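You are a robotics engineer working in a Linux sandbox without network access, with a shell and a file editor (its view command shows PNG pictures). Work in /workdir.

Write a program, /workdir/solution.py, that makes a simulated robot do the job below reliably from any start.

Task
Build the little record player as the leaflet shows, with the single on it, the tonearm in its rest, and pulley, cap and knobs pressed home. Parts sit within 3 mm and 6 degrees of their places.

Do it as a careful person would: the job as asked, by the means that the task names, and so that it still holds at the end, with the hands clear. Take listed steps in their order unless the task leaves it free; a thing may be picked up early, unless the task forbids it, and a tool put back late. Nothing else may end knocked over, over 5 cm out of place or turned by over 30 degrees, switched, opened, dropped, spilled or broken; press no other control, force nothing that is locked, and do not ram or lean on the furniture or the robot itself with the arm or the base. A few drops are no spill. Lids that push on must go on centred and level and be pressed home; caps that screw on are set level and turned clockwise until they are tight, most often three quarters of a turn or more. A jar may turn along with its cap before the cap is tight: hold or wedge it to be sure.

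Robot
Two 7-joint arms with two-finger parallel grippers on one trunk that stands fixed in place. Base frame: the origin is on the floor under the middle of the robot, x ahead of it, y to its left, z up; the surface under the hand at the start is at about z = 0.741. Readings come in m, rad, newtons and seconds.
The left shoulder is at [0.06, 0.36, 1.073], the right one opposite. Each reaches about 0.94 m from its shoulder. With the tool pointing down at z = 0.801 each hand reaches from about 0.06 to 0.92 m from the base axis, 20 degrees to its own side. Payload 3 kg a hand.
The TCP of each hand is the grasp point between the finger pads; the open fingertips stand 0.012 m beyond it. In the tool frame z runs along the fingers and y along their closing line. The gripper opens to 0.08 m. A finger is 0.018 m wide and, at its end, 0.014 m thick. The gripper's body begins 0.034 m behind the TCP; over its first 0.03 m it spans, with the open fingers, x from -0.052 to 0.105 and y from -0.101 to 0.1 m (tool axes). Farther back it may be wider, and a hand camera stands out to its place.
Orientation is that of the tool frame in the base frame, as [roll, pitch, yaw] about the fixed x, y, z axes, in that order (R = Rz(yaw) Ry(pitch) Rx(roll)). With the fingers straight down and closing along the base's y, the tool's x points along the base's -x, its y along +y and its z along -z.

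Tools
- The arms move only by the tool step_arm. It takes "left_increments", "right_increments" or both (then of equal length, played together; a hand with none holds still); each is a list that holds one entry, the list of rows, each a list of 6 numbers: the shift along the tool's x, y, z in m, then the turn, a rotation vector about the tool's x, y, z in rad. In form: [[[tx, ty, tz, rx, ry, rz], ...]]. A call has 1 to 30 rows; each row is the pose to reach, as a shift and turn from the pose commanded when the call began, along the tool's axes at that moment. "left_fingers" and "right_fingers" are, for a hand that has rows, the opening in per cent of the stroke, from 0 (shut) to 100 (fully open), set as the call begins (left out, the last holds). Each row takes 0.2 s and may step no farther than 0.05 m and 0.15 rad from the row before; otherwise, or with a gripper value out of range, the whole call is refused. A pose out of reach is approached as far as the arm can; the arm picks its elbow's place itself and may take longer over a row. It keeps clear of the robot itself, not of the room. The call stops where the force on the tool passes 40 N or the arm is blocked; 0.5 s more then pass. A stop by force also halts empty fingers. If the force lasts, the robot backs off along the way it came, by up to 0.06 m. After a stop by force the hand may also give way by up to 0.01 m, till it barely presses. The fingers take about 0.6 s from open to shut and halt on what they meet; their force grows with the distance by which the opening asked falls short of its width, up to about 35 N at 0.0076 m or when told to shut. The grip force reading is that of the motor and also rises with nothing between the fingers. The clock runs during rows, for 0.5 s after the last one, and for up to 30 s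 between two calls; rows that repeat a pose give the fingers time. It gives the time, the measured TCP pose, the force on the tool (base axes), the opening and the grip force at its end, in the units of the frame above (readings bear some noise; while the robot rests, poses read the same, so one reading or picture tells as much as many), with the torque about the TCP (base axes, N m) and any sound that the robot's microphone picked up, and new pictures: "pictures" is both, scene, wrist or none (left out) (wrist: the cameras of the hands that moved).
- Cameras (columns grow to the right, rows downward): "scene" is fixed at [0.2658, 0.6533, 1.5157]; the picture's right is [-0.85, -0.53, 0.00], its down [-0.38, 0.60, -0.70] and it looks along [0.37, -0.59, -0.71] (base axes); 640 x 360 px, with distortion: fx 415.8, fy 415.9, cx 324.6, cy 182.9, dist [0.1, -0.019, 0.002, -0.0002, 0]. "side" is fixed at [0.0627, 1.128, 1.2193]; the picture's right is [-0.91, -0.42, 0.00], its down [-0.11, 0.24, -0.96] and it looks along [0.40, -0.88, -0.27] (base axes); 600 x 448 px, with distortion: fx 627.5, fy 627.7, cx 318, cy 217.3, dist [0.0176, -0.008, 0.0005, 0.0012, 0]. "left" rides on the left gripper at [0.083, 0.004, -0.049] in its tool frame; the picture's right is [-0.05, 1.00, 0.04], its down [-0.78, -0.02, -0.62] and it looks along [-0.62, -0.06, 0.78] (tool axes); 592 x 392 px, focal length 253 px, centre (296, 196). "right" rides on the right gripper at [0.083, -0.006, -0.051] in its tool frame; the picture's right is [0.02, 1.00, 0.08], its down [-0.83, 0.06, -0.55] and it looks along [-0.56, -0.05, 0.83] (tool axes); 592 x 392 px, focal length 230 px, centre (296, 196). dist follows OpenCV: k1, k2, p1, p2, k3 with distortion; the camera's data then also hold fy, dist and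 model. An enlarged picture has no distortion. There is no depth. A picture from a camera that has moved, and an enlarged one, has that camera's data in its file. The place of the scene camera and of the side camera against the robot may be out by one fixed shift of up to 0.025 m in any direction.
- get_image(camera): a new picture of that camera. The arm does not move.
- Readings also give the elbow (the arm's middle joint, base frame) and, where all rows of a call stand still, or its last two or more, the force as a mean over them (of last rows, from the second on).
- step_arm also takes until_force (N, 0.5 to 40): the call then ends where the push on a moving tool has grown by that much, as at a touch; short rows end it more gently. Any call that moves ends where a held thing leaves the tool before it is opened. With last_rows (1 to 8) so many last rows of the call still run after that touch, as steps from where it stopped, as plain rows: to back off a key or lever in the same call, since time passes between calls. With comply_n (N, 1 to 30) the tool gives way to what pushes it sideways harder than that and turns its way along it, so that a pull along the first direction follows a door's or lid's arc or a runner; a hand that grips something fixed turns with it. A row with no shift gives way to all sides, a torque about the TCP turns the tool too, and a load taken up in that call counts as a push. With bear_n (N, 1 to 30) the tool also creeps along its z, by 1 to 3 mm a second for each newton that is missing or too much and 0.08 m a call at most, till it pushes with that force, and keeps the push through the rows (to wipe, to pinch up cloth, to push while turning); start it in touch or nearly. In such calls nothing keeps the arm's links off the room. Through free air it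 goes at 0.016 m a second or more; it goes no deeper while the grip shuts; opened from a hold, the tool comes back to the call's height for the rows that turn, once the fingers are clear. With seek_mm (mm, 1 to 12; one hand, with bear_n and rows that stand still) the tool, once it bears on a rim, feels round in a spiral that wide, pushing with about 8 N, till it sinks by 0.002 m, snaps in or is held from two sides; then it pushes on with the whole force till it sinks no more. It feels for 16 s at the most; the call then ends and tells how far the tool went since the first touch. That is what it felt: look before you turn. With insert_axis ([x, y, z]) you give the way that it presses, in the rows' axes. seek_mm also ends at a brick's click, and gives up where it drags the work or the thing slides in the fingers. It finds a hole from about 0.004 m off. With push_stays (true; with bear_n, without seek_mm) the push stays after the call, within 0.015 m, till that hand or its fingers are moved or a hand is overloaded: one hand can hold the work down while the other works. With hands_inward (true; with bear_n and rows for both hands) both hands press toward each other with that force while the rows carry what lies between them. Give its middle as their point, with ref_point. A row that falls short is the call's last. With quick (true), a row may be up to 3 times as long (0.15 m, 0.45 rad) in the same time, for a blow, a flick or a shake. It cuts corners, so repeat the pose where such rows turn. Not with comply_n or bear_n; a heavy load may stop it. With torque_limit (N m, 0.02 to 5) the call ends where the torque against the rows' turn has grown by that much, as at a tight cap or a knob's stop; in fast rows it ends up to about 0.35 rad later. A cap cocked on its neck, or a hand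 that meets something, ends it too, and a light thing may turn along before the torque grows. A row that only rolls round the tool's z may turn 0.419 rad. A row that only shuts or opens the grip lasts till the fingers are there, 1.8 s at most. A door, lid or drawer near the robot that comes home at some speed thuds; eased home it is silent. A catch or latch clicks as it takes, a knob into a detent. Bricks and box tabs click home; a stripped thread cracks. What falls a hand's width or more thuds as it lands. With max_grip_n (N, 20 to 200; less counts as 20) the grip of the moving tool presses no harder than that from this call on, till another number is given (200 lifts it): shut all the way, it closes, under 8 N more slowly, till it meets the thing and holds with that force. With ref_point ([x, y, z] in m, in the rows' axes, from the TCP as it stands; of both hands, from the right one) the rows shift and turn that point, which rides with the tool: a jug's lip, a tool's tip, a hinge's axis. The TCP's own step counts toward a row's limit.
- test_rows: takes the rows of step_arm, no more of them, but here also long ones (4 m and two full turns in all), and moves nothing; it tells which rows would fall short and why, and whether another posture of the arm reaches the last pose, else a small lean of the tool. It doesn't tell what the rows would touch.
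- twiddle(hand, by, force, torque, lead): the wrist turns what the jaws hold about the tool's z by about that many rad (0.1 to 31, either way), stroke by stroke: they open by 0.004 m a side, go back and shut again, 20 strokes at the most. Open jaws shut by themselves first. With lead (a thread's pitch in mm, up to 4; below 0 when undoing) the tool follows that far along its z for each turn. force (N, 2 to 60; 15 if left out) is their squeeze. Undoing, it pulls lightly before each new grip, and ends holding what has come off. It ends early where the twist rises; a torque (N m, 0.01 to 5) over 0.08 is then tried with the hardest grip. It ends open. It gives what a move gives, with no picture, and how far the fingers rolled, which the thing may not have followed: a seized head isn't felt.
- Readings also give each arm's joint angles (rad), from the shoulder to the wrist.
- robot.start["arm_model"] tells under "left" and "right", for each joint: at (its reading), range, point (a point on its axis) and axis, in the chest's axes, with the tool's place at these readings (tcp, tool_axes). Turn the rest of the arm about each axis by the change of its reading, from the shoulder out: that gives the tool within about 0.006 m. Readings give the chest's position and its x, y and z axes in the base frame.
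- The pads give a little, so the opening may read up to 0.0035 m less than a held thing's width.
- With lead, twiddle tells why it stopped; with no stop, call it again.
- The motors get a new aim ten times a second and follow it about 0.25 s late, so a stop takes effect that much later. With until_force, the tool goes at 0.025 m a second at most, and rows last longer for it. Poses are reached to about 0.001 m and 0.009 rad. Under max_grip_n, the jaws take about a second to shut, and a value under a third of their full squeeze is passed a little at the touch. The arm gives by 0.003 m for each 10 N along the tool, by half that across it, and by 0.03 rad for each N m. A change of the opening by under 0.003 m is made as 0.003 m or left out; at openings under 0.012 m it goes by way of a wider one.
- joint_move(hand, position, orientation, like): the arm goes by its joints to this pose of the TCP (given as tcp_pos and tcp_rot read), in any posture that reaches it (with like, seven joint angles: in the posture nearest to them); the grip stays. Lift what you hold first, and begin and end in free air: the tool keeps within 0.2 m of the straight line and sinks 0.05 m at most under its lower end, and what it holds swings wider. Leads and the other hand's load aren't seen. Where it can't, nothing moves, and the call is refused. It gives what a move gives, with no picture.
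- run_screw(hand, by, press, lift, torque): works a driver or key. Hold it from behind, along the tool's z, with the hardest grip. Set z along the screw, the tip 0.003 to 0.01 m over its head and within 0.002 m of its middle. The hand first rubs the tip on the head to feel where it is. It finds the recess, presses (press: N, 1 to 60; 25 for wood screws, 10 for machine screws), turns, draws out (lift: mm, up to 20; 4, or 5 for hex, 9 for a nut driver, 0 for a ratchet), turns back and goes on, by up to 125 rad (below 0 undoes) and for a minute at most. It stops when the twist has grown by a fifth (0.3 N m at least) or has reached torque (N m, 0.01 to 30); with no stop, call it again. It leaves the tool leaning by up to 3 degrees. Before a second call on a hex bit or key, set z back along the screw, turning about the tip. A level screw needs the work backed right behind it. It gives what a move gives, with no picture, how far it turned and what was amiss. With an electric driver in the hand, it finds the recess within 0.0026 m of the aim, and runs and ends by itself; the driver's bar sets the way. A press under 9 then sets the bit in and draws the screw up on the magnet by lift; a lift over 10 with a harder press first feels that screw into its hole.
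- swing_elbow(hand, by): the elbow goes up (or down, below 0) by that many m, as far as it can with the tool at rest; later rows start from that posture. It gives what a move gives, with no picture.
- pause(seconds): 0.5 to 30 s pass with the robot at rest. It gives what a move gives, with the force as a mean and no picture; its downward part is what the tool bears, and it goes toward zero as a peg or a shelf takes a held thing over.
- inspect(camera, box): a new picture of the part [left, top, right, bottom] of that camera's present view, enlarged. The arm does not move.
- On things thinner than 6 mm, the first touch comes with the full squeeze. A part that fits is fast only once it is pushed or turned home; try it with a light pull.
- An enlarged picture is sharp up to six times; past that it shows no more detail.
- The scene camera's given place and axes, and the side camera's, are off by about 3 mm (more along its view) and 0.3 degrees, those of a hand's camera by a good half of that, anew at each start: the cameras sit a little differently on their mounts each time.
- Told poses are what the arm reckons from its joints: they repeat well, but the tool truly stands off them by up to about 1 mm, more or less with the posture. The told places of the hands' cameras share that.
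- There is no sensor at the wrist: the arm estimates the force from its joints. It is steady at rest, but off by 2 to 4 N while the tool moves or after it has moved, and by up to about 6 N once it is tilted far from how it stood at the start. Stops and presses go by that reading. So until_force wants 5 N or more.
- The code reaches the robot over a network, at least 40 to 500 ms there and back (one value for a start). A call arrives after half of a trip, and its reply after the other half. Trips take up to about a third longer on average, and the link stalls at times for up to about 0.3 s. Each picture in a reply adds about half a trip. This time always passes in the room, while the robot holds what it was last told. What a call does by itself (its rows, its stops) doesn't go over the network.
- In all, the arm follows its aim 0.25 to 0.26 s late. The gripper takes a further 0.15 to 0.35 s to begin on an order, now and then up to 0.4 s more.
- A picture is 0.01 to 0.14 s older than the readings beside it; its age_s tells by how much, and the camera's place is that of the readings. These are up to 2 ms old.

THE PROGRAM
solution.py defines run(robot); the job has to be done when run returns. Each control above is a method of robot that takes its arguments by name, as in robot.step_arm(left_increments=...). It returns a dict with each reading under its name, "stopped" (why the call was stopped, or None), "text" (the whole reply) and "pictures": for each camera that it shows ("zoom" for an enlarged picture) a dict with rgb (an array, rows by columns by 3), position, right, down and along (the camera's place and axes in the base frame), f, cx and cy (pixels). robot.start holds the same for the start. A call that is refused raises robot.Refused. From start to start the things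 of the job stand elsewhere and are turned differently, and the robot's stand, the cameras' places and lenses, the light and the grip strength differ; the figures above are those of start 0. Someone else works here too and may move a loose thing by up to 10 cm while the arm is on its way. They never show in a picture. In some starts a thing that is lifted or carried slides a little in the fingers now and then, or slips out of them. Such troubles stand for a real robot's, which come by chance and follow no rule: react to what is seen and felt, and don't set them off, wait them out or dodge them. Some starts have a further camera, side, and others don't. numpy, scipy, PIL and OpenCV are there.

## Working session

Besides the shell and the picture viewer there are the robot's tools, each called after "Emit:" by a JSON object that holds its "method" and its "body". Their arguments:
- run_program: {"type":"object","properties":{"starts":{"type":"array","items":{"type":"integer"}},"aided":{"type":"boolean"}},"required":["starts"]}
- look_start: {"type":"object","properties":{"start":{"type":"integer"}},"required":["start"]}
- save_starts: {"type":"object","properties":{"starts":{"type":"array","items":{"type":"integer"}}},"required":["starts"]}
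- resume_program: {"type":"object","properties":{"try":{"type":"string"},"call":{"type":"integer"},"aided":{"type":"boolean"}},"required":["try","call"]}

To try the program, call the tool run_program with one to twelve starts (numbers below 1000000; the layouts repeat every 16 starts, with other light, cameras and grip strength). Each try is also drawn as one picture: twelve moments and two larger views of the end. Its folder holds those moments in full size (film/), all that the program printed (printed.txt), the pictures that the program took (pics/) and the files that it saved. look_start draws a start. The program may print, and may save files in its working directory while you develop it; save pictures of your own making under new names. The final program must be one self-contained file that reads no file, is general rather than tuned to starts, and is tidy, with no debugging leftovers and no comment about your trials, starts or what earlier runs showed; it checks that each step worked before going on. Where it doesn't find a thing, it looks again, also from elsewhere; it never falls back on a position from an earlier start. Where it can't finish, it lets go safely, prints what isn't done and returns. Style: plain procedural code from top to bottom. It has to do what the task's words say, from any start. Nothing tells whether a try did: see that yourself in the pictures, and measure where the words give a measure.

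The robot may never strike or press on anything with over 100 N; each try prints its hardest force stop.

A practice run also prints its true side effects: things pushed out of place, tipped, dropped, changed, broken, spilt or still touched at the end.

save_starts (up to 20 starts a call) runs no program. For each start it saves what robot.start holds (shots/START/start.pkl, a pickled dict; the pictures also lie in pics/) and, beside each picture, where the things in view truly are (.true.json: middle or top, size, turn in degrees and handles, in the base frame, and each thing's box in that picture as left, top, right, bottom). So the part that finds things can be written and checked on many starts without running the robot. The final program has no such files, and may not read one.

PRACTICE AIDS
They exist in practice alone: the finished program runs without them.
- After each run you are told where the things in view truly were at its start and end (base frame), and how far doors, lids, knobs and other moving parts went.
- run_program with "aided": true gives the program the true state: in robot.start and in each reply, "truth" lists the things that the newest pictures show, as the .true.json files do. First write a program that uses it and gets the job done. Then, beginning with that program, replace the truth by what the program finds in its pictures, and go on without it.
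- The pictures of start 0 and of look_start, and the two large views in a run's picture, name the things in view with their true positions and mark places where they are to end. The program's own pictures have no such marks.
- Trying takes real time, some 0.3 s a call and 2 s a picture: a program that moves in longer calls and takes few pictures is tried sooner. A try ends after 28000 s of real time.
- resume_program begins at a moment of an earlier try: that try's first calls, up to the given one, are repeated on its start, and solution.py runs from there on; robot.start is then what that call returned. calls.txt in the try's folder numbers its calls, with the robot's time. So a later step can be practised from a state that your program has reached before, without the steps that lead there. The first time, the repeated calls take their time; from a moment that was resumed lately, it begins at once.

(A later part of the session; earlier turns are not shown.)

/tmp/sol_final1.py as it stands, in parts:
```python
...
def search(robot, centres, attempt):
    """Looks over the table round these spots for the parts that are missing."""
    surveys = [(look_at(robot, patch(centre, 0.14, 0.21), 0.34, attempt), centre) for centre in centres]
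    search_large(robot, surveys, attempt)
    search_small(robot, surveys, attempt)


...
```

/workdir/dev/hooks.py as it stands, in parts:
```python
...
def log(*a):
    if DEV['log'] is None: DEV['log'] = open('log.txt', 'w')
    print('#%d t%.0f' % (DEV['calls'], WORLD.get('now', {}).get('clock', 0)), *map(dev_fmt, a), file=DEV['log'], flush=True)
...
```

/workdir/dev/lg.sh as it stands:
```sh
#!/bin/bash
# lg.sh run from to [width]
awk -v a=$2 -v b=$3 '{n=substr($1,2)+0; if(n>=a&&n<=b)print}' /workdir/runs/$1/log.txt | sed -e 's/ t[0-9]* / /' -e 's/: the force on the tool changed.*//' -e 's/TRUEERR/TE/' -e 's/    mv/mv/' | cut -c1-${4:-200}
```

Emit:
{"method": "run_program", "body": {"starts": [84,85,86,87,88,89,90,91,92,93,94,95], "aided": true}}

```text
start 84: the program ran to its end; ended at 2168 s after 856 calls; force stops 0; side effects: none; picture: runs/029_start84/film.png
truly, at the start (base frame, m): record player plinth middle [0.671, 0.002, 0.803], turned -91.0 degrees; idler wheel middle [0.486, -0.018, 0.76], turned 64.0 degrees; white bearing ring middle [0.549, 0.206, 0.759], turned -160.0 degrees; spoked platter middle [0.68, 0.324, 0.763], turned 178.0 degrees; yellow single adaptor middle [0.512, 0.187, 0.762], turned -34.0 degrees; vinyl single middle [0.678, -0.28, 0.79], turned -83.0 degrees; arm pillar middle [0.559, -0.219, 0.77], turned -138.0 degrees; red arm rest middle [0.458, -0.171, 0.765], turned 129.0 degrees; tonearm middle [0.509, 0.017, 0.778], turned 179.0 degrees; brass counterweight middle [0.63, -0.174, 0.762], turned 42.0 degrees; motor pulley middle [0.569, 0.301, 0.762], turned -12.0 degrees; steel pivot cap middle [0.554, -0.308, 0.763], turned 154.0 degrees; cream knob middle [0.495, -0.16, 0.763],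 turned -79.0 degrees; cream knob middle [0.609, -0.385, 0.763], turned -66.0 degrees; record player project board middle [0.627, -0.005, 0.77], turned -91.0 degrees
truly, at the end (base frame, m): record player plinth middle [0.671, 0.002, 0.803], turned -91.0 degrees; idler wheel middle [0.739, -0.028, 0.812], turned 153.0 degrees; white bearing ring middle [0.672, 0.04, 0.802], turned -161.0 degrees; spoked platter middle [0.672, 0.04, 0.814], turned 179.0 degrees; yellow single adaptor middle [0.672, 0.04, 0.827], turned -36.0 degrees; vinyl single middle [0.672, 0.04, 0.822], turned -90.0 degrees; arm pillar middle [0.731, -0.098, 0.813], turned -6.0 degrees; red arm rest middle [0.646, -0.097, 0.818], turned 89.0 degrees; tonearm middle [0.555, -0.021, 0.794], turned 72.0 degrees; brass counterweight middle [0.628, -0.17, 0.762], turned 43.0 degrees; motor pulley middle [0.741, -0.051, 0.811], turned 179.0 degrees; steel pivot cap middle [0.554, -0.308, 0.763], turned 154.0 degrees; cream knob middle [0.495, -0.16, 0.763], turned -79.0 degrees; cream knob middle [0.609, -0.385, 0.763], turned -66.0 degrees
FAILED tonearm 850
JUDGE tonearm [-79.8 -124 -44.2] t156 y-17.0; cap [212 -174 -86.4] t0 y0; weight [72.6 -134 -81.9] t0 y0; knob [279 -91.5 -46.4] t0 y0; knob [115 -91.5 -46.4] t0 y0
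calls 856 pics 323 real 2931 cpu 795
Not done, these parts are not in their seats: tonearm, cap, weight, knob, knob

start 85: the program ran to its end; ended at 1409 s after 755 calls; force stops 0; side effects: none; picture: runs/029_start85/film.png
truly, at the start (base frame, m): record player plinth middle [0.623, -0.198, 0.799], turned -103.0 degrees; idler wheel middle [0.511, 0.19, 0.756], turned -27.0 degrees; white bearing ring middle [0.574, 0.058, 0.755], turned 167.0 degrees; spoked platter middle [0.704, 0.137, 0.759], turned 52.0 degrees; yellow single adaptor middle [0.471, 0.025, 0.757], turned 136.0 degrees; vinyl single middle [0.604, -0.449, 0.786], turned -91.0 degrees; arm pillar middle [0.384, -0.356, 0.756], turned -13.0 degrees; red arm rest middle [0.384, -0.42, 0.761], turned -42.0 degrees; tonearm middle [0.462, -0.135, 0.774], turned 175.0 degrees; brass counterweight middle [0.378, -0.505, 0.748], turned -140.0 degrees; motor pulley middle [0.479, 0.208, 0.758], turned -91.0 degrees; steel pivot cap middle [0.417, -0.48, 0.759], turned 148.0 degrees; cream knob middle [0.526, -0.574, 0.749], turned 145.0 degrees; cream knob middle [0.41, -0.45, 0.759], turned 164.0 degrees; record player project board middle [0.58, -0.166, 0.766], turned -95.0 degrees
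truly, at the end (base frame, m): record player plinth middle [0.624, -0.198, 0.799], turned -103.0 degrees; idler wheel middle [0.684, -0.243, 0.808], turned -24.0 degrees; white bearing ring middle [0.632, -0.161, 0.798], turned 170.0 degrees; spoked platter middle [0.632, -0.161, 0.809], turned 47.0 degrees; yellow single adaptor middle [0.632, -0.161, 0.823], turned 137.0 degrees; vinyl single middle [0.633, -0.162, 0.818], turned 173.0 degrees; arm pillar middle [0.663, -0.31, 0.808], turned -11.0 degrees; red arm rest middle [0.578, -0.291, 0.813], turned -103.0 degrees; tonearm middle [0.609, -0.304, 0.832], turned -103.0 degrees; brass counterweight middle [0.694, -0.318, 0.839], turned 175.0 degrees; motor pulley middle [0.682, -0.265, 0.807], turned -101.0 degrees; steel pivot cap middle [0.662, -0.31, 0.844], turned -179.0 degrees; cream knob middle [0.532, -0.229, 0.805], turned 149.0 degrees; cream knob middle [0.569, -0.068, 0.805], turned 128.0 degrees; folded purple t-shirt middle [0.691, 0.728, 0.771], turned -94.0 degrees
JUDGE tonearm [0.8 0.3 -2] t0 y0.0
calls 755 pics 249 real 2016 cpu 208
The record player is built.

start 86: the program ran to its end; ended at 1348 s after 709 calls; force stops 0; side effects: none; picture: runs/029_start86/film.png
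truly, at the start (base frame, m): record player plinth middle [0.615, -0.036, 0.797], turned -80.0 degrees; idler wheel middle [0.47, 0.26, 0.753], turned 120.0 degrees; white bearing ring middle [0.568, 0.136, 0.752], turned -25.0 degrees; spoked platter middle [0.616, 0.292, 0.756], turned 129.0 degrees; yellow single adaptor middle [0.447, 0.119, 0.754], turned 141.0 degrees; vinyl single middle [0.666, -0.34, 0.784], turned 93.0 degrees; arm pillar middle [0.683, -0.217, 0.763], turned -175.0 degrees; red arm rest middle [0.416, -0.131, 0.758], turned -176.0 degrees; tonearm middle [0.461, -0.046, 0.772], turned -175.0 degrees; brass counterweight middle [0.466, -0.335, 0.755], turned 85.0 degrees; motor pulley middle [0.485, 0.159, 0.755], turned -167.0 degrees; steel pivot cap middle [0.491, -0.452, 0.756], turned 171.0 degrees; cream knob middle [0.691, -0.428, 0.756], turned -56.0 degrees; cream knob middle [0.607, -0.418, 0.756], turned 34.0 degrees; record player project board middle [0.587, -0.056, 0.763], turned -85.0 degrees; record player leaflet middle [0.919, 0.065, 0.865], turned -84.0 degrees
truly, at the end (base frame, m): record player plinth middle [0.614, -0.035, 0.797], turned -80.0 degrees; idler wheel middle [0.689, -0.054, 0.806], turned 115.0 degrees; spoked platter middle [0.608, 0.004, 0.808], turned 130.0 degrees; yellow single adaptor middle [0.607, 0.004, 0.823], turned 135.0 degrees; vinyl single middle [0.606, 0.004, 0.817], turned 85.0 degrees; arm pillar middle [0.697, -0.126, 0.807], turned 180.0 degrees; red arm rest middle [0.608, -0.142, 0.813], turned -80.0 degrees; tonearm middle [0.643, -0.141, 0.832], turned -80.0 degrees; brass counterweight middle [0.73, -0.121, 0.839], turned 124.0 degrees; motor pulley middle [0.697,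 -0.075, 0.806], turned 73.0 degrees; steel pivot cap middle [0.696, -0.127, 0.845], turned 171.0 degrees; cream knob middle [0.539, -0.101, 0.804], turned -48.0 degrees; cream knob middle [0.509, 0.067, 0.804], turned 27.0 degrees; purple band t-shirt middle [0.718, 0.554, 0.781], its own corners (two of the hem, then the upper outer ends) [[0.587, 0.542, 0.742], [0.723, 0.579, 0.739], [0.626, 0.422, 0.739], [0.633, 0.61, 0.739]], the middle of its top edge [0.848, 0.537, 0.743], 13% lying open; folded purple t-shirt middle [0.532, 0.843, 0.767], turned -84.0 degrees
JUDGE tonearm [-0.3 0.9 -2] t0 y0.0
calls 709 pics 239 real 1946 cpu 170
The record player is built.

start 87: the program ran to its end; ended at 1359 s after 669 calls; force stops 0; side effects: wj deck rest on the floor; picture: runs/029_start87/film.png
truly, at the start (base frame, m): record player plinth middle [0.62, 0.08, 0.787], turned -101.0 degrees; idler wheel middle [0.533, 0.351, 0.746], turned 115.0 degrees; white bearing ring middle [0.517, 0.426, 0.745], turned 20.0 degrees; spoked platter middle [0.679, 0.304, 0.749], turned 175.0 degrees; yellow single adaptor middle [0.48, 0.249, 0.747], turned -95.0 degrees; vinyl single middle [0.631, -0.211, 0.775], turned 74.0 degrees; arm pillar middle [0.72, -0.181, 0.755], turned 78.0 degrees; red arm rest middle [0.421, -0.069, 0.751], turned -162.0 degrees; tonearm middle [0.476, 0.084, 0.763], turned 177.0 degrees; brass counterweight middle [0.495, -0.114, 0.748], turned -123.0 degrees; motor pulley middle [0.657, -0.11, 0.748], turned -118.0 degrees; steel pivot cap middle [0.545, 0.399, 0.749], turned -22.0 degrees; cream knob middle [0.564, -0.118, 0.749], turned -78.0 degrees; cream knob middle [0.484, -0.178, 0.749], turned 92.0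 degrees; record player leaflet middle [0.907, 0.195, 0.869], turned -96.0 degrees; record player project board middle [0.591, 0.059, 0.756], turned -93.0 degrees
truly, at the end (base frame, m): record player plinth middle [0.62, 0.08, 0.787], turned -101.0 degrees; idler wheel middle [0.68, 0.039, 0.796], turned 119.0 degrees; white bearing ring middle [0.627, 0.117, 0.787], turned -128.0 degrees; spoked platter middle [0.627, 0.117, 0.798], turned 169.0 degrees; yellow single adaptor middle [0.627, 0.117, 0.811], turned -91.0 degrees; vinyl single middle [0.626, 0.117, 0.806], turned 66.0 degrees; arm pillar middle [0.72, -0.181, 0.755], turned 78.0 degrees; red arm rest middle [0.288, -0.018, 0.001], turned -110.0 degrees; tonearm middle [0.476, 0.084, 0.763], turned 177.0 degrees; brass counterweight middle [0.495, -0.114, 0.748], turned -123.0 degrees; motor pulley middle [0.679, 0.018, 0.796], turned 180.0 degrees; steel pivot cap middle [0.545, 0.399, 0.749], turned -22.0 degrees; cream knob middle [0.563, -0.116, 0.749], turned -82.0 degrees; cream knob middle [0.484, -0.178, 0.749], turned 92.0 degrees
FAILED rest 664
JUDGE rest [61.4 -284 -801] t90 y-9.0; pillar [139 87 -42.8] t0 y0; tonearm [-79.2 -151 -58.5] t0 y-82.0; cap [-397 -196 -83.5] t0 y0; weight [116 -178 -79.1] t0 y0; knob [315 61.5 -44.3] t0 y0; knob [155 61.5 -44.3] t0 y0
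calls 669 pics 252 real 1827 cpu 222
Not done, these parts are not in their seats: rest, pillar, tonearm, cap, weight, knob, knob

start 88: the program ran to its end; ended at 1431 s after 738 calls; force stops 0; side effects: none; picture: runs/029_start88/film.png
truly, at the start (base frame, m): record player plinth middle [0.589, -0.021, 0.805], turned -102.0 degrees; idler wheel middle [0.681, 0.153, 0.764], turned -10.0 degrees; white bearing ring middle [0.407, 0.113, 0.763], turned -6.0 degrees; spoked platter middle [0.571, 0.284, 0.767], turned 179.0 degrees; yellow single adaptor middle [0.43, 0.149, 0.765], turned -67.0 degrees; vinyl single middle [0.596, -0.297, 0.793], turned 94.0 degrees; arm pillar middle [0.442, -0.197, 0.773], turned -38.0 degrees; red arm rest middle [0.36, -0.179, 0.769], turned 116.0 degrees; tonearm middle [0.426, -0.005, 0.782], turned -180.0 degrees; brass counterweight middle [0.491, -0.201, 0.766], turned -83.0 degrees; motor pulley middle [0.547, -0.406, 0.766], turned 30.0 degrees; steel pivot cap middle [0.395, -0.388, 0.767], turned 15.0 degrees; cream knob middle [0.662, -0.213, 0.767], turned 129.0 degrees; cream knob middle [0.4, 0.315, 0.767], turned -32.0 degrees; record player leaflet middle [0.86, 0.145, 0.883], turned -81.0 degrees; record player project board middle [0.543, -0.024, 0.774], turned -90.0 degrees
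truly, at the end (base frame, m): record player plinth middle [0.589, -0.022, 0.805], turned -102.0 degrees; idler wheel middle [0.649, -0.064, 0.814], turned 2.0 degrees; white bearing ring middle [0.597, 0.015, 0.805], turned -3.0 degrees; spoked platter middle [0.597, 0.015, 0.816], turned -176.0 degrees; yellow single adaptor middle [0.597, 0.014, 0.83], turned -63.0 degrees; vinyl single middle [0.597, 0.014, 0.825], turned -60.0 degrees; arm pillar middle [0.629, -0.13, 0.815], turned -14.0 degrees; red arm rest middle [0.546, -0.114, 0.82], turned 79.0 degrees; tonearm middle [0.577, -0.124, 0.838], turned -102.0 degrees; brass counterweight middle [0.659, -0.137, 0.845], turned -170.0 degrees; motor pulley middle [0.647, -0.086, 0.814], turned 113.0 degrees; steel pivot cap middle [0.629, -0.13, 0.85], turned 19.0 degrees; cream knob middle [0.5, -0.053, 0.812], turned 124.0 degrees; cream knob middle [0.533, 0.104, 0.812], turned -43.0 degrees; purple band t-shirt middle [0.728, 0.556, 0.793], its own corners (two of the hem, then the upper outer ends) [[0.597, 0.558, 0.754], [0.736, 0.581, 0.751], [0.624, 0.435, 0.751], [0.65, 0.621, 0.751]], the middle of its top edge [0.856, 0.526, 0.755], 13% lying open; duster middle [0.706, -0.598, 0.765], its own corners [[0.648, -0.577, 0.762], [0.653, -0.659, 0.75], [0.787, -0.534, 0.75], [0.736, -0.461, 0.752]], 32% lying open
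JUDGE tonearm [-1.3 0.7 -2.2] t0 y0.0
calls 738 pics 242 real 2005 cpu 161
The record player is built.

start 89: the program ran to its end; ended at 1589 s after 716 calls; force stops 0; side effects: none; picture: runs/029_start89/film.png
truly, at the start (base frame, m): record player plinth middle [0.638, 0.038, 0.798], turned -95.0 degrees; idler wheel middle [0.494, 0.302, 0.756], turned 17.0 degrees; white bearing ring middle [0.429, 0.215, 0.755], turned 147.0 degrees; spoked platter middle [0.629, 0.303, 0.759], turned -136.0 degrees; yellow single adaptor middle [0.482, 0.164, 0.758], turned 17.0 degrees; vinyl single middle [0.689, -0.246, 0.785], turned 113.0 degrees; arm pillar middle [0.548, -0.353, 0.765], turned 43.0 degrees; red arm rest middle [0.495, -0.255, 0.77], turned -87.0 degrees; tonearm middle [0.485, 0.022, 0.774], turned -173.0 degrees; brass counterweight middle [0.645, -0.396, 0.749], turned 50.0 degrees; motor pulley middle [0.645, 0.196, 0.758], turned -148.0 degrees; steel pivot cap middle [0.482, -0.327, 0.75], turned 66.0 degrees; cream knob middle [0.482, -0.116, 0.759], turned 95.0 degrees; cream knob middle [0.596, -0.212, 0.759], turned -126.0 degrees; record player project board middle [0.604, 0.017, 0.766], turned -83.0 degrees; record player leaflet middle [0.921, 0.161, 0.88], turned -96.0 degrees
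truly, at the end (base frame, m): record player plinth middle [0.639, 0.038, 0.798], turned -95.0 degrees; idler wheel middle [0.702, 0.002, 0.807], turned 12.0 degrees; white bearing ring middle [0.642, 0.075, 0.797], turned 141.0 degrees; spoked platter middle [0.642, 0.075, 0.808], turned -140.0 degrees; yellow single adaptor middle [0.642, 0.075, 0.822], turned 15.0 degrees; vinyl single middle [0.643, 0.075, 0.817], turned 150.0 degrees; arm pillar middle [0.69, -0.066, 0.807], turned 37.0 degrees; red arm rest middle [0.606, -0.058, 0.812], turned -95.0 degrees; tonearm middle [0.637, -0.066, 0.831], turned -95.0 degrees; brass counterweight middle [0.72, -0.069, 0.837], turned -82.0 degrees; motor pulley middle [0.703, -0.02, 0.806], turned 124.0 degrees; steel pivot cap middle [0.69, -0.066, 0.842], turned 61.0 degrees; cream knob middle [0.569, 0.157, 0.804], turned 102.0 degrees; cream knob middle [0.554, -0.003, 0.804], turned -128.0 degrees; purple band t-shirt middle [0.717, 0.629, 0.786], its own corners (two of the hem, then the upper outer ends) [[0.587, 0.614, 0.747], [0.722, 0.655, 0.744], [0.63, 0.496, 0.743], [0.631, 0.684, 0.743]], the middle of its top edge [0.848, 0.616, 0.747], 13% lying open
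JUDGE weight [1.1 -2.1 -0.4] t0 y0
calls 716 pics 240 real 2118 cpu 154
The record player is built.

start 90: the program ran to its end; ended at 1985 s after 967 calls; force stops 0; side effects: wj deck knob1 on the floor; picture: runs/029_start90/film.png
truly, at the start (base frame, m): record player plinth middle [0.538, -0.177, 0.796], turned -108.0 degrees; idler wheel middle [0.387, 0.218, 0.753], turned 64.0 degrees; white bearing ring middle [0.406, 0.071, 0.753], turned 14.0 degrees; spoked platter middle [0.539, 0.101, 0.757], turned 90.0 degrees; yellow single adaptor middle [0.429, 0.012, 0.756], turned 95.0 degrees; vinyl single middle [0.536, -0.434, 0.783], turned -94.0 degrees; arm pillar middle [0.376, -0.519, 0.764], turned -162.0 degrees; red arm rest middle [0.317, -0.334, 0.759], turned -134.0 degrees; tonearm middle [0.394, -0.128, 0.772], turned 174.0 degrees; brass counterweight middle [0.416, -0.565, 0.747], turned 22.0 degrees; motor pulley middle [0.44, 0.218, 0.756], turned 30.0 degrees; steel pivot cap middle [0.622, -0.405, 0.757], turned -57.0 degrees; cream knob middle [0.44, -0.436, 0.757], turned 114.0 degrees; cream knob middle [0.472, -0.551, 0.752], turned -44.0 degrees; record player project board middle [0.509, -0.159, 0.764], turned -96.0 degrees
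truly, at the end (base frame, m): record player plinth middle [0.538, -0.177, 0.796], turned -108.0 degrees; idler wheel middle [0.593, -0.226, 0.805], turned -18.0 degrees; white bearing ring middle [0.55, -0.141, 0.796], turned 10.0 degrees; spoked platter middle [0.55, -0.141, 0.807], turned 87.0 degrees; yellow single adaptor middle [0.55, -0.141, 0.82], turned 94.0 degrees; vinyl single middle [0.55, -0.141, 0.815], turned 163.0 degrees; arm pillar middle [0.565, -0.289, 0.806], turned -166.0 degrees; red arm rest middle [0.485, -0.262, 0.811], turned -108.0 degrees; tonearm middle [0.514, -0.277, 0.829], turned -109.0 degrees; brass counterweight middle [0.595, -0.299, 0.836], turned 35.0 degrees; motor pulley middle [0.588, -0.247, 0.805], turned -18.0 degrees; steel pivot cap middle [0.565, -0.289, 0.841], turned -62.0 degrees; cream knob middle [0.497, -0.045, 0.802], turned 110.0 degrees; cream knob middle [0.21, -0.095, 0.015], turned -127.0 degrees; folded purple t-shirt middle [0.623, 0.734, 0.77], turned -94.0 degrees; folded purple t-shirt middle [0.628, 0.727, 0.749], turned -97.0 degrees
FAILED knob 949
JUDGE tonearm [-0.9 -0.6 -2] t0 y-1.0; knob [-162 0.8 -0.6] t0 y0
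calls 967 pics 341 real 2547 cpu 283
Not done, these parts are not in their seats: knob

start 91: the program ran to its end; ended at 1411 s after 644 calls; force stops 0; side effects: none; picture: runs/029_start91/film.png
truly, at the start (base frame, m): record player plinth middle [0.655, -0.022, 0.791], turned -93.0 degrees; idler wheel middle [0.477, 0.074, 0.747], turned 57.0 degrees; white bearing ring middle [0.477, 0.123, 0.746], turned 20.0 degrees; spoked platter middle [0.665, 0.296, 0.75], turned 88.0 degrees; yellow single adaptor middle [0.533, 0.167, 0.748], turned -82.0 degrees; vinyl single middle [0.678, -0.304, 0.777], turned 87.0 degrees; arm pillar middle [0.482, -0.115, 0.757], turned 68.0 degrees; red arm rest middle [0.448, -0.283, 0.752], turned -158.0 degrees; tonearm middle [0.511, 0.019, 0.764], turned -13.0 degrees; brass counterweight middle [0.573, -0.238, 0.749], turned -139.0 degrees; motor pulley middle [0.495, 0.268, 0.749], turned -39.0 degrees; steel pivot cap middle [0.522, -0.309, 0.75], turned 55.0 degrees; cream knob middle [0.475, -0.176, 0.75], turned -30.0 degrees; cream knob middle [0.77, -0.219, 0.75], turned 139.0 degrees; record player project board middle [0.629, -0.019, 0.757], turned -91.0 degrees; record player leaflet middle [0.947, 0.167, 0.866], turned -95.0 degrees
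truly, at the end (base frame, m): record player plinth middle [0.655, -0.022, 0.791], turned -93.0 degrees; idler wheel middle [0.724, -0.056, 0.8], turned 144.0 degrees; white bearing ring middle [0.657, 0.017, 0.79], turned 17.0 degrees; spoked platter middle [0.657, 0.018, 0.802], turned 87.0 degrees; yellow single adaptor middle [0.657, 0.018, 0.816], turned -88.0 degrees; vinyl single middle [0.658, 0.017, 0.811], turned 79.0 degrees; arm pillar middle [0.714, -0.128, 0.801], turned 66.0 degrees; red arm rest middle [0.625, -0.124, 0.806], turned -92.0 degrees; tonearm middle [0.658, -0.13, 0.825], turned -93.0 degrees; brass counterweight middle [0.747, -0.13, 0.832], turned -141.0 degrees; motor pulley middle [0.725, -0.079, 0.8], turned 125.0 degrees; steel pivot cap middle [0.714, -0.128, 0.838], turned 53.0 degrees; cream knob middle [0.576, 0.101, 0.797], turned -34.0 degrees; cream knob middle [0.567, -0.069, 0.797], turned 135.0 degrees
JUDGE tonearm [-1.2 -0.5 -2.3] t0 y0.0
calls 644 pics 219 real 1984 cpu 187
The record player is built.

start 92: the program ran to its end; ended at 1336 s after 624 calls; force stops 0; side effects: none; picture: runs/029_start92/film.png
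truly, at the start (base frame, m): record player plinth middle [0.572, -0.044, 0.799], turned -94.0 degrees; idler wheel middle [0.406, 0.168, 0.755], turned 75.0 degrees; white bearing ring middle [0.467, 0.327, 0.754], turned 132.0 degrees; spoked platter middle [0.609, 0.223, 0.758], turned -160.0 degrees; yellow single adaptor middle [0.437, 0.107, 0.757], turned 122.0 degrees; vinyl single middle [0.55, -0.354, 0.786], turned 76.0 degrees; arm pillar middle [0.337, -0.442, 0.765], turned 126.0 degrees; red arm rest middle [0.433, -0.286, 0.77], turned -23.0 degrees; tonearm middle [0.4, -0.037, 0.774], turned 175.0 degrees; brass counterweight middle [0.55, -0.247, 0.757], turned -122.0 degrees; motor pulley middle [0.4, 0.258, 0.757], turned 108.0 degrees; steel pivot cap middle [0.353, -0.343, 0.758], turned 65.0 degrees; cream knob middle [0.386, -0.272, 0.758], turned 142.0 degrees; cream knob middle [0.33, -0.232, 0.748], turned -159.0 degrees; record player project board middle [0.521, -0.068, 0.765], turned -95.0 degrees; duster middle [0.651, -0.639, 0.756], its own corners [[0.595, -0.614, 0.753], [0.594, -0.696, 0.741], [0.736, -0.58, 0.741], [0.69, -0.504, 0.743]], 32% lying open
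truly, at the end (base frame, m): record player plinth middle [0.572, -0.044, 0.799], turned -94.0 degrees; idler wheel middle [0.64, -0.08, 0.808], turned 68.0 degrees; white bearing ring middle [0.574, -0.005, 0.798], turned 129.0 degrees; spoked platter middle [0.575, -0.005, 0.81], turned -155.0 degrees; yellow single adaptor middle [0.575, -0.005, 0.824], turned 119.0 degrees; vinyl single middle [0.575, -0.005, 0.819], turned 94.0 degrees; arm pillar middle [0.629, -0.151, 0.809], turned 121.0 degrees; red arm rest middle [0.541, -0.145, 0.814], turned 86.0 degrees; tonearm middle [0.574, -0.152, 0.833], turned -94.0 degrees; brass counterweight middle [0.662, -0.153, 0.84], turned -51.0 degrees; motor pulley middle [0.641, -0.102, 0.808], turned -95.0 degrees; steel pivot cap middle [0.629, -0.151, 0.846], turned 59.0 degrees; cream knob middle [0.485, -0.09, 0.805], turned 168.0 degrees; cream knob middle [0.495, 0.079, 0.805], turned -180.0 degrees; duster middle [0.651, -0.639, 0.756], its own corners [[0.595, -0.614, 0.753], [0.594, -0.696, 0.741], [0.736, -0.58, 0.741], [0.69, -0.504, 0.743]], 32% lying open
JUDGE tonearm [-0.8 0.4 -1.9] t0 y0.0
calls 624 pics 209 real 1895 cpu 139
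The record player is built.

start 93: the program ran to its end; ended at 1905 s after 712 calls; force stops 0; side effects: none; picture: runs/029_start93/film.png
truly, at the start (base frame, m): record player plinth middle [0.737, 0.017, 0.802], turned -88.0 degrees; idler wheel middle [0.66, 0.233, 0.757], turned 91.0 degrees; white bearing ring middle [0.556, 0.245, 0.756], turned 47.0 degrees; spoked platter middle [0.775, 0.329, 0.76], turned 79.0 degrees; yellow single adaptor middle [0.551, 0.157, 0.759], turned -16.0 degrees; vinyl single middle [0.75, -0.3, 0.788], turned -109.0 degrees; arm pillar middle [0.656, -0.191, 0.767], turned 89.0 degrees; red arm rest middle [0.531, -0.046, 0.772], turned 34.0 degrees; tonearm middle [0.564, 0.006, 0.776], turned -178.0 degrees; brass counterweight middle [0.65, -0.299, 0.759], turned -75.0 degrees; motor pulley middle [0.643, 0.287, 0.759], turned -138.0 degrees; steel pivot cap middle [0.546, -0.232, 0.76], turned -147.0 degrees; cream knob middle [0.84, -0.242, 0.76], turned -69.0 degrees; cream knob middle [0.69, -0.375, 0.76], turned 71.0 degrees; record player project board middle [0.689, -0.011, 0.768], turned -88.0 degrees
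truly, at the end (base frame, m): record player plinth middle [0.736, 0.017, 0.802], turned -88.0 degrees; idler wheel middle [0.809, -0.012, 0.811], turned 93.0 degrees; white bearing ring middle [0.735, 0.057, 0.801], turned 49.0 degrees; spoked platter middle [0.735, 0.058, 0.813], turned 76.0 degrees; yellow single adaptor middle [0.735, 0.057, 0.828], turned -22.0 degrees; vinyl single middle [0.735, 0.057, 0.822], turned -139.0 degrees; arm pillar middle [0.656, -0.191, 0.767], turned 89.0 degrees; red arm rest middle [0.574, -0.052, 0.8], turned 48.0 degrees; tonearm middle [0.564, 0.006, 0.776], turned -178.0 degrees; brass counterweight middle [0.65, -0.299, 0.759], turned -75.0 degrees; motor pulley middle [0.812, -0.035, 0.811], turned -70.0 degrees; steel pivot cap middle [0.546, -0.232, 0.76], turned -147.0 degrees; cream knob middle [0.84, -0.242, 0.76], turned -69.0 degrees; cream knob middle [0.69, -0.375, 0.76], turned 71.0 degrees
FAILED rest 707
JUDGE rest [-41.9 -140 -17.9] t0 y-44.0; pillar [99.9 -153 -45.9] t0 y0; tonearm [-105 -182 -62.3] t0 y-90.0; cap [137 -264 -90.1] t0 y0; weight [208 -196 -85.3] t0 y0; knob [382 181 -48.1] t0 y0; knob [210 181 -48.1] t0 y0
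calls 712 pics 267 real 2465 cpu 275
Not done, these parts are not in their seats: rest, pillar, tonearm, cap, weight, knob, knob

start 94: the program ran to its end; ended at 1368 s after 697 calls; force stops 0; side effects: none; picture: runs/029_start94/film.png
truly, at the start (base frame, m): record player plinth middle [0.554, 0.066, 0.786], turned -80.0 degrees; idler wheel middle [0.357, 0.309, 0.745], turned -89.0 degrees; white bearing ring middle [0.593, 0.307, 0.744], turned 142.0 degrees; spoked platter middle [0.543, 0.426, 0.747], turned -56.0 degrees; yellow single adaptor middle [0.421, 0.212, 0.746], turned -175.0 degrees; vinyl single middle [0.587, -0.218, 0.774], turned -61.0 degrees; arm pillar middle [0.484, -0.314, 0.754], turned 5.0 degrees; red arm rest middle [0.345, 0.03, 0.749], turned 36.0 degrees; tonearm middle [0.403, 0.078, 0.761], turned -6.0 degrees; brass counterweight middle [0.674, -0.199, 0.746], turned -163.0 degrees; motor pulley middle [0.446, 0.289, 0.746], turned 52.0 degrees; steel pivot cap middle [0.393, -0.231, 0.747], turned 109.0 degrees; cream knob middle [0.396, -0.35, 0.743], turned 102.0 degrees; cream knob middle [0.45, -0.359, 0.738], turned -51.0 degrees; record player leaflet middle [0.802, 0.186, 0.868], turned -83.0 degrees; record player project board middle [0.518, 0.052, 0.754], turned -86.0 degrees
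truly, at the end (base frame, m): record player plinth middle [0.554, 0.066, 0.786], turned -80.0 degrees; idler wheel middle [0.625, 0.049, 0.795], turned -93.0 degrees; white bearing ring middle [0.547, 0.102, 0.786], turned 138.0 degrees; spoked platter middle [0.548, 0.103, 0.797], turned -64.0 degrees; yellow single adaptor middle [0.547, 0.103, 0.811], turned -178.0 degrees; vinyl single middle [0.547, 0.103, 0.805], turned -61.0 degrees; arm pillar middle [0.484, -0.314, 0.754], turned 5.0 degrees; red arm rest middle [0.456, -0.143, 0.748], turned 88.0 degrees; tonearm middle [0.403, 0.077, 0.761], turned -6.0 degrees; brass counterweight middle [0.674, -0.199, 0.746], turned -163.0 degrees; motor pulley middle [0.632, 0.028, 0.795], turned 108.0 degrees; steel pivot cap middle [0.393, -0.231, 0.747], turned 109.0 degrees; cream knob middle [0.397, -0.35, 0.742], turned 102.0 degrees; cream knob middle [0.45, -0.359, 0.738], turned -51.0 degrees; purple band t-shirt middle [0.665, 0.658, 0.774], its own corners (two of the hem, then the upper outer ends) [[0.535, 0.65, 0.735], [0.671, 0.683, 0.732], [0.57, 0.529, 0.732], [0.582, 0.717, 0.732]], the middle of its top edge [0.795, 0.637, 0.736], 13% lying open
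FAILED rest 692
JUDGE rest [90.2 -110 -53.8] t90 y-12.0; pillar [264 -196 -43.1] t0 y0; tonearm [-140 -156 -59.9] t6 y74.0; cap [166 -271 -85] t0 y0; weight [183 -20.2 -80.5] t0 y0; knob [495 -146 -50.6] t34 y0; knob [334 -146 -50.6] t34 y0
calls 697 pics 224 real 1802 cpu 181
Not done, these parts are not in their seats: rest, pillar, tonearm, cap, weight, knob, knob

start 95: the program ran to its end; ended at 1515 s after 713 calls; force stops 0; side effects: none; picture: runs/029_start95/film.png
truly, at the start (base frame, m): record player plinth middle [0.737, 0.064, 0.795], turned -101.0 degrees; idler wheel middle [0.571, 0.371, 0.751], turned -36.0 degrees; white bearing ring middle [0.546, 0.288, 0.75], turned -41.0 degrees; spoked platter middle [0.701, 0.367, 0.754], turned 112.0 degrees; yellow single adaptor middle [0.566, 0.205, 0.752], turned 10.0 degrees; vinyl single middle [0.774, -0.232, 0.781], turned 71.0 degrees; arm pillar middle [0.548, -0.312, 0.751], turned 28.0 degrees; red arm rest middle [0.574, -0.228, 0.766], turned 69.0 degrees; tonearm middle [0.583, 0.083, 0.769], turned -12.0 degrees; brass counterweight middle [0.556, -0.111, 0.753], turned 70.0 degrees; motor pulley middle [0.535, 0.135, 0.752], turned 83.0 degrees; steel pivot cap middle [0.656, -0.16, 0.754], turned -55.0 degrees; cream knob middle [0.643, -0.236, 0.754], turned -52.0 degrees; cream knob middle [0.698, -0.134, 0.754], turned 134.0 degrees; record player project board middle [0.699, 0.049, 0.761], turned -86.0 degrees
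truly, at the end (base frame, m): record player plinth middle [0.737, 0.064, 0.795], turned -101.0 degrees; idler wheel middle [0.801, 0.019, 0.804], turned -19.0 degrees; white bearing ring middle [0.745, 0.103, 0.794], turned -36.0 degrees; spoked platter middle [0.745, 0.103, 0.806], turned 106.0 degrees; yellow single adaptor middle [0.745, 0.103, 0.821], turned 15.0 degrees; vinyl single middle [0.746, 0.102, 0.815], turned 155.0 degrees; arm pillar middle [0.78, -0.051, 0.805], turned 31.0 degrees; red arm rest middle [0.692, -0.033, 0.81], turned 79.0 degrees; tonearm middle [0.725, -0.045, 0.83], turned -102.0 degrees; brass counterweight middle [0.812, -0.059, 0.837], turned 20.0 degrees; motor pulley middle [0.799, -0.004, 0.804], turned 142.0 degrees; steel pivot cap middle [0.78, -0.051, 0.842], turned -52.0 degrees; cream knob middle [0.643, 0.03, 0.801], turned -47.0 degrees; cream knob middle [0.677, 0.198, 0.801], turned 133.0 degrees
JUDGE all tight
calls 713 pics 241 real 2164 cpu 283
The record player is built.
```

```bash
cd /workdir && grep -c DROPPED runs/029_start*/log.txt | tr '\n' ' '; echo; cat dev/tr.sh; for s in 84 87 90 93 94; do echo "* $s"; grep DROPPED runs/029_start$s/log.txt | tail -1; done
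```

```text
runs/029_start84/log.txt:3 runs/029_start85/log.txt:5 runs/029_start86/log.txt:5 runs/029_start87/log.txt:0 runs/029_start88/log.txt:4 runs/029_start89/log.txt:4 runs/029_start90/log.txt:4 runs/029_start91/log.txt:3 runs/029_start92/log.txt:2 runs/029_start93/log.txt:3 runs/029_start94/log.txt:3 runs/029_start95/log.txt:4 
#!/bin/bash
# tr.sh run from to : compact trace without moves
/workdir/dev/lg.sh $1 $2 $3 400 | grep -v -E "^#[0-9]+mv" | grep -v -E " (plinth|down to|calib)" | sed -E 's/(identify <[^>]*> [a-z]+[-0-9.]+)( [a-z]+[-0-9.]+)*/\1/; s/identify/id/; s/destination/dest/; s/before grip/pre/; s/([0-9]{3})\.[0-9]/\1/g' | cut -c1-${4:-120}
* 84
#554 t1037 DROPPED tonearm <616.6 -49.3 863.7 y137 t171.0>
* 87
* 90
#692 t1357 DROPPED knob <499.3 -385.2 820.8 y76 t163.2>
* 93
#459 t1190 DROPPED rest <604.1 -56.5 844.1 y57 t179.9>
* 94
#483 t947 DROPPED rest <531.5 -24.3 833.8 y95 t179.7>
```

```bash
cd /workdir && grep -n -E "LOST|left the tool" runs/029_start87/log.txt | cut -c1-200; n=$(grep "== rest" runs/029_start87/log.txt | head -1 | sed -E 's/#([0-9]+).*/\1/'); dev/tr.sh 029_start87 $n $((n+110)) 130 | head -70
```

```text
144:#152 t343    mv l <616.9 212.4 830.5 y3 t179.6> err [-11.7 95.5 -17.2] F [1.4 1 -1.7] w0.0 g24 stopped in row 10 (left hand): the held thing left the tool; the commanded pose is now the measured o
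145:#153 t346 LOST <616.9 212.3 830.5 y3 t179.5>
172:#180 t387    mv l <627.9 115.7 853.7 y-101 t172.0> err [0.05 -0.46 5.93] F [1.6 1 0.1] w0.0 g24 stopped in row 7 (left hand): the held thing left the tool; the commanded pose is now the measured o
173:#181 t389 LOST <627.9 115.8 853.7 y-101 t172.0>
254:#256 t527    mv r <605.4 54.4 821.8 y62 t178.6> err [26.9 -34.1 1.81] F [-1.3 0.8 -0.3] w0.0 g23 stopped in row 12 (right hand): the held thing left the tool; the commanded pose is now the measure
255:#257 t530 LOST <605.4 54.5 821.8 y62 t178.6>
481:#452 t885    mv r <471.9 -49.6 834.4 y38 t179.8> err [-107 -34.8 -9.94] F [-1.2 0.1 -0.9] w0.0 g21 stopped in row 5 (right hand): the held thing left the tool; the commanded pose is now the measur
482:#453 t888 LOST <471.5 -49.3 834.3 y38 t179.8>
#444 id <421 -69.9 750 y-162 t0.1> rest0.79 TE [0.8 -0.9 -0.1] tilt 0
#444 == rest aside 168 above -50.9 angle 61.3
#444 grip rest 3.02 right <421 -69.9 761 y18 t179> 0.0252
#446 pre 0.836 [-0.01 -0.07 -0.01] TE [0.8 -1 -0.1] tilt 0
#451 held [0.47 0.68 0.73] change [-2.42 0.1 11.3] [0.6 0.97 0.93] TE [3.5 -0.4 7.5] tilt 1
#451 dest 0.86 <579 -14.8 822 y80 t178> True
#453 LOST <471 -49.3 834 y38 t179>
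#460 id <492 -29.3 763 y71 t1.2> rest-0.25 TE [205 -11.3 762] tilt 90
#464 id <489 -27.1 756 y125 t87.1> rest-0.24 TE [202 -9.1 756] tilt 90
#464 SEARCH 1 0 ['rest']
#468 blob 1.92 <471 109 752 y-0 t0.0>
#473 id <487 113 754 y177 t86.5> pull0.39 TE [-191 95.4 -41.5] tilt 0
#473 blob 1.61 <398 181 743 y-0 t0.0>
#477 id <391 183 743 y18 t91.9> idle0.10 TE [-288 144 -53] tilt 0
#477 blob 1.58 <495 108 752 y-0 t0.0>
#481 id <490 113 748 y176 t2.8> pull0.34 TE [-188 95.2 -47.4] tilt 0
#481 blob 1.58 <522 67.7 795 y-0 t0.0>
#485 id <521 75.3 788 y168 t91.5> cap0.16 TE [-24 -324 39.2] tilt 0
#485 blob 1.36 <321 -80.8 743 y-0 t0.0>
#490 id <323 -60.5 744 y17 t90.1> cap0.06 TE [-222 -460 -4.4] tilt 0
#490 SEARCH 6 0 ['rest']
#516 blob 2.32 <715 -168 752 y-0 t0.0>
#520 id <721 -181 752 y179 t48.5> idle0.32 TE [41.6 -221 -44] tilt 0
#520 blob 1.84 <636 143 820 y-0 t0.0>
#525 id <654 139 799 y-140 t86.8> weig0.16 TE [159 253 51.9] tilt 0
#525 blob 1.83 <585 -55.7 752 y-0 t0.0>
#529 id <605 -54.3 771 y75 t84.0> pill0.04 TE [-115 127 16.1] tilt 0
#529 blob 1.81 <631 -183 752 y-0 t0.0>
#534 id <622 -178 765 y-85 t90.8> knob0.17 TE [59.5 -62.7 16.5] tilt 0
#534 blob 1.74 <767 -542 743 y-0 t0.0>
#538 id <766 -539 745 y73 t91.1> knob0.28 TE [282 -361 -3.5] tilt 0
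#538 SEARCH 6 1 ['rest']
```

```bash
cd /workdir && cat > dev/slips.py <<'EOF'
import glob,re,sys
nrun=0; carries=0
for f in sorted(glob.glob('/workdir/runs/0[1-9][0-9]_start*/log.txt')):
    L=open(f).read().split('\n'); nrun+=1
    if f.split('/')[-2][:3]<(sys.argv[1:] or ['0'])[0]: continue
    for i,l in enumerate(L):
        if 'left the tool' in l:
            if any('DROPPED' in x for x in L[i:i+4]): continue
            j=max(k for k in range(i) if ' grip ' in L[k] and 'before' not in L[k])
            kind=L[j].split()[3]
            shut=[k for k in range(j,i) if re.search(r' mv .* g(1\d|2\d|3\d)',L[k])]
            t0=int(L[shut[0]].split()[1][1:]) if shut else 0
            held=[re.sub(r'.*change (\[[^]]*\]).*?(TRUEERR (\[[^]]*\]).*)?$',r'\1\3',x) for x in L[j:i] if ' held ' in x and 'change' in x]
            print(f.split('/')[-2],l.split()[0],kind,'dt',int(l.split()[1][1:])-t0,'mv#',len(shut),re.search(r'row \d+',l).group(0),re.search(r'<[^>]*>',l).group(0),' '.join(held))
EOF
python dev/slips.py; dev/lg.sh 029_start87 447 453 170
```

```text
014_start16 #144 ring dt 6 mv# 2 row 11 <622.9 -5.7 858.4 y-30 t178.9> [-0.46 -0.11 -0.01][0.4 -0.2 -0.4]
014_start26 #227 pulley dt 2 mv# 1 row 5 <434.4 222.8 786.4 y141 t134.1> 
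014_start26 #356 platter dt 3 mv# 2 row 3 <547.1 60.2 827.6 y-0 t179.5> [0.29 -0.62 -0.63][-1.4 -0.5 0.1]
014_start27 #230 idler dt 4 mv# 2 row 10 <635.7 6.8 854.6 y55 t179.5> [0.49 -0.83 -0.08][-0 -0.5 0.1]
018_start45 #315 single dt 6 mv# 2 row 16 <690.7 31.3 871.3 y-58 t169.3> [-0.14 -0.86 -0.28][0.1 0.1 0.6]
018_start45 #333 single dt 2 mv# 1 row 3 <749.9 113.9 857.4 y1 t179.7> 
018_start45 #421 tonearm dt 4 mv# 2 row 4 <611.4 -50.1 835.7 y108 t179.9> [0.44 -0.28 -0.11][0.7 0.2 0.5]
018_start45 #537 knob dt 5 mv# 2 row 8 <794.9 -95.2 887.5 y-29 t179.7> [-0.2 -0.2 0.22][-0.2 -0.6 -0.3]
020_start34 #502 single dt 3 mv# 2 row 5 <772.8 -195.3 871.2 y13 t173.2> [0.04 -0.99 -0.23][-0 -0.2 -0.1]
#447mv r <421.7 -69.2 810.2 y18 t179.9> err [-0.06 0.53 0.52] F [-1.5 0.8 0] w25.3 g0 q 0.5 0.3 0.1 2.5 -0.1 0.3 0.5
#448mv r <421.5 -69.9 760.6 y18 t180.0> err [-0.29 0.07 -0.37] F [-0.8 1 1] w25.3 g0 q 0.5 0.4 0.1 2.5 -0.2 0.2 0.5
#449mv r <421.6 -69.8 760.7 y18 t180.0> err [-0.15 0.16 -0.21] F [-0.8 1 1.2] w11.1 g30 q 0.5 0.4 0.1 2.5 -0.2 0.2 0.5
#450mv r <422.0 -70.1 785.6 y18 t180.0> err [0.28 -0.17 -0.28] F [-2.6 1.7 0.1] w10.4 g30 q 0.5 0.4 0.1 2.5 -0.2 0.3 0.5
#451 held [0.47 0.68 0.73] change [-2.42 0.1 11.3] [0.6 0.97 0.93] TE [3.5 -0.4 7.5] tilt 1
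#451 destination 0.86 <579.3 -14.8 822.9 y80 t178.8> True
#452mv r <471.9 -49.6 834.4 y38 t179.8> err [-107 -34.8 -9.94] F [-1.2 0.1 -0.9] w0.0 g21 stopped in row 5 (right hand): the held thing left the tool; the commanded pose 
#453 LOST <471.5 -49.3 834.3 y38 t179.8>Traceback (most recent call last):
  File "/workdir/dev/slips.py", line 9, in <module>
    j=max(k for k in range(i) if ' grip ' in L[k] and 'before' not in L[k])
ValueError: max() iterable argument is empty
```

```bash
cd /workdir && sed -i "s/            j=max(k for k in range(i) if ' grip ' in L\[k\] and 'before' not in L\[k\])/            j=max([k for k in range(i) if ' grip ' in L[k] and 'before' not in L[k]] or [0])/" dev/slips.py && python dev/slips.py 021; echo; echo "big slides:"; for f in runs/0{18,26,28,29}_start*/log.txt; do python - $f <<'EOF'
import sys,re,numpy as np
f=sys.argv[1]; kind=''; out=[]
for l in open(f):
    if ' grip ' in l and 'before' not in l: kind=l.split()[3]
    m=re.search(r' held (\[[^]]*\]) change \[([^]]*)\] \[([^]]*)\]',l)
    if m:
        c=np.array(m.group(2).split(),float); r=np.array(m.group(3).split(),float)
        if np.linalg.norm(c)>3.5 or np.linalg.norm(r)>9: out.append('%s %s%s%s'%(l.split()[0],kind[:4],c.round().astype(int).tolist(),r.round().astype(int).tolist()))
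if out: print(f.split('/')[1],' '.join(out).replace(', ',','))
EOF
done
```

```text
021_start34 #6 [0.87] dt 885 mv# 0 row 3 <700.3 -257.2 828.2 y-50 t179.7> [-1.07 -0.38 -0.33][-0.2 0.3 0.1] [0.01 -0 0.03][-0.2 0.3 0.1]
025_start34 #218 pulley dt 6 mv# 2 row 17 <634.0 62.6 827.8 y73 t169.1> [0.49 0.01 -0.11][0.2 0 1.1]
025_start35 #506 adaptor dt 4 mv# 2 row 10 <601.4 288.6 816.9 y25 t171.6> [0.79 0.32 0.08][0.1 0.3 0.2]
026_start50 #340 single dt 3 mv# 2 row 6 <691.5 -174.5 877.2 y-53 t177.5> [0.16 -0.35 0.71][-1 1.1 0]
026_start59 #311 single dt 4 mv# 1 row 1 <667.6 -307.5 815.9 y-60 t162.0> [-2.45 -0.24 7.27][0.1 -2.4 17.6]
026_start61 #364 pillar dt 3 mv# 1 row 1 <656.4 -189.8 809.8 y90 t179.9> [-0.59 -2.46 10][1 1.8 14.8]
026_start61 #468 weight dt 5 mv# 2 row 9 <796.2 -149.6 866.7 y17 t171.6> [0.11 -0.44 -0.18][0.9 -0.9 0]
028_start77 #140 ring dt 5 mv# 2 row 10 <733.3 62.0 871.3 y2 t179.7> [0.02 -0.42 0.25][0.4 -1.6 0.1]
028_start82 #292 platter dt 1 mv# 1 row 5 <672.4 308.1 793.6 y-0 t179.5> 
029_start85 #294 idler dt 3 mv# 2 row 5 <574.4 107.7 809.4 y75 t179.7> [0.47 0.01 0.04][0.3 0.3 -0.1]
029_start86 #372 rest dt 3 mv# 1 row 1 <415.5 -130.2 801.0 y3 t179.8> [-3.1 0.34 -0.53][3.7 1 24.4]
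029_start87 #152 ring dt 4 mv# 2 row 10 <616.9 212.4 830.5 y3 t179.6> [0.35 -0.06 -0.03][0.2 -0.7 -0.5]
029_start87 #180 ring dt 4 mv# 2 row 7 <627.9 115.7 853.7 y-101 t172.0> [0.48 0.02 0.24][-0.1 -0.7 0.2]
029_start87 #256 pulley dt 5 mv# 2 row 12 <605.4 54.4 821.8 y62 t178.6> [0.34 -0.11 -0.61][0.6 -0.9 -0.5]
029_start87 #452 rest dt 4 mv# 2 row 5 <471.9 -49.6 834.4 y38 t179.8> [-2.42 0.1 11.3][3.5 -0.4 7.5]
029_start90 #444 single dt 4 mv# 2 row 8 <558.0 -28.1 863.4 y-3 t179.9> [0.83 0.3 -0.21][0 0.2 0.7]
029_start92 #369 single dt 5 mv# 2 row 5 <621.6 -21.6 873.4 y-74 t175.5> [-1.14 -0.21 0.38][-0 -0.6 -0.4]

big slides:
018_start21 #319 sing[-6,0,-1][0,5,-1]
018_start31 #413 tone[5,-1,-1][-1,0,0] #423 tone[-5,0,-2][0,-8,0] #567 knob[-1,0,1][0,0,14]
018_start45 #334 sing[-2,-1,8][0,0,0]
026_start58 #185 pull[-4,0,2][-2,0,-6] #187 pull[4,0,-2][0,5,0]
026_start59 #310 sing[-2,0,7][0,0,0] #420 cap[0,0,8][0,0,0] #512 knob[-1,0,0][0,-1,-14]
026_start61 #363 pill[-1,-2,10][1,-1,0]
026_start63 #404 rest[-4,0,0][1,0,0]
028_start77 #364 sing[0,0,4][2,0,8]
028_start78 #518 cap[0,0,0][0,0,14]
028_start79 #418 tone[5,-1,2][-2,-4,0] #428 tone[-1,0,-5][4,-10,0]
028_start81 #249 plat[0,0,5][0,0,5] #511 knob[-1,0,1][0,0,-14]
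028_start82 #269 idle[0,0,4][1,-1,0]
028_start83 #220 idle[0,0,4][0,-1,0]
029_start86 #371 rest[-3,0,-1][2,24,1]
029_start87 #451 rest[-2,0,11][1,1,1]
029_start95 #617 knob[0,-1,0][-6,0,-19]
```

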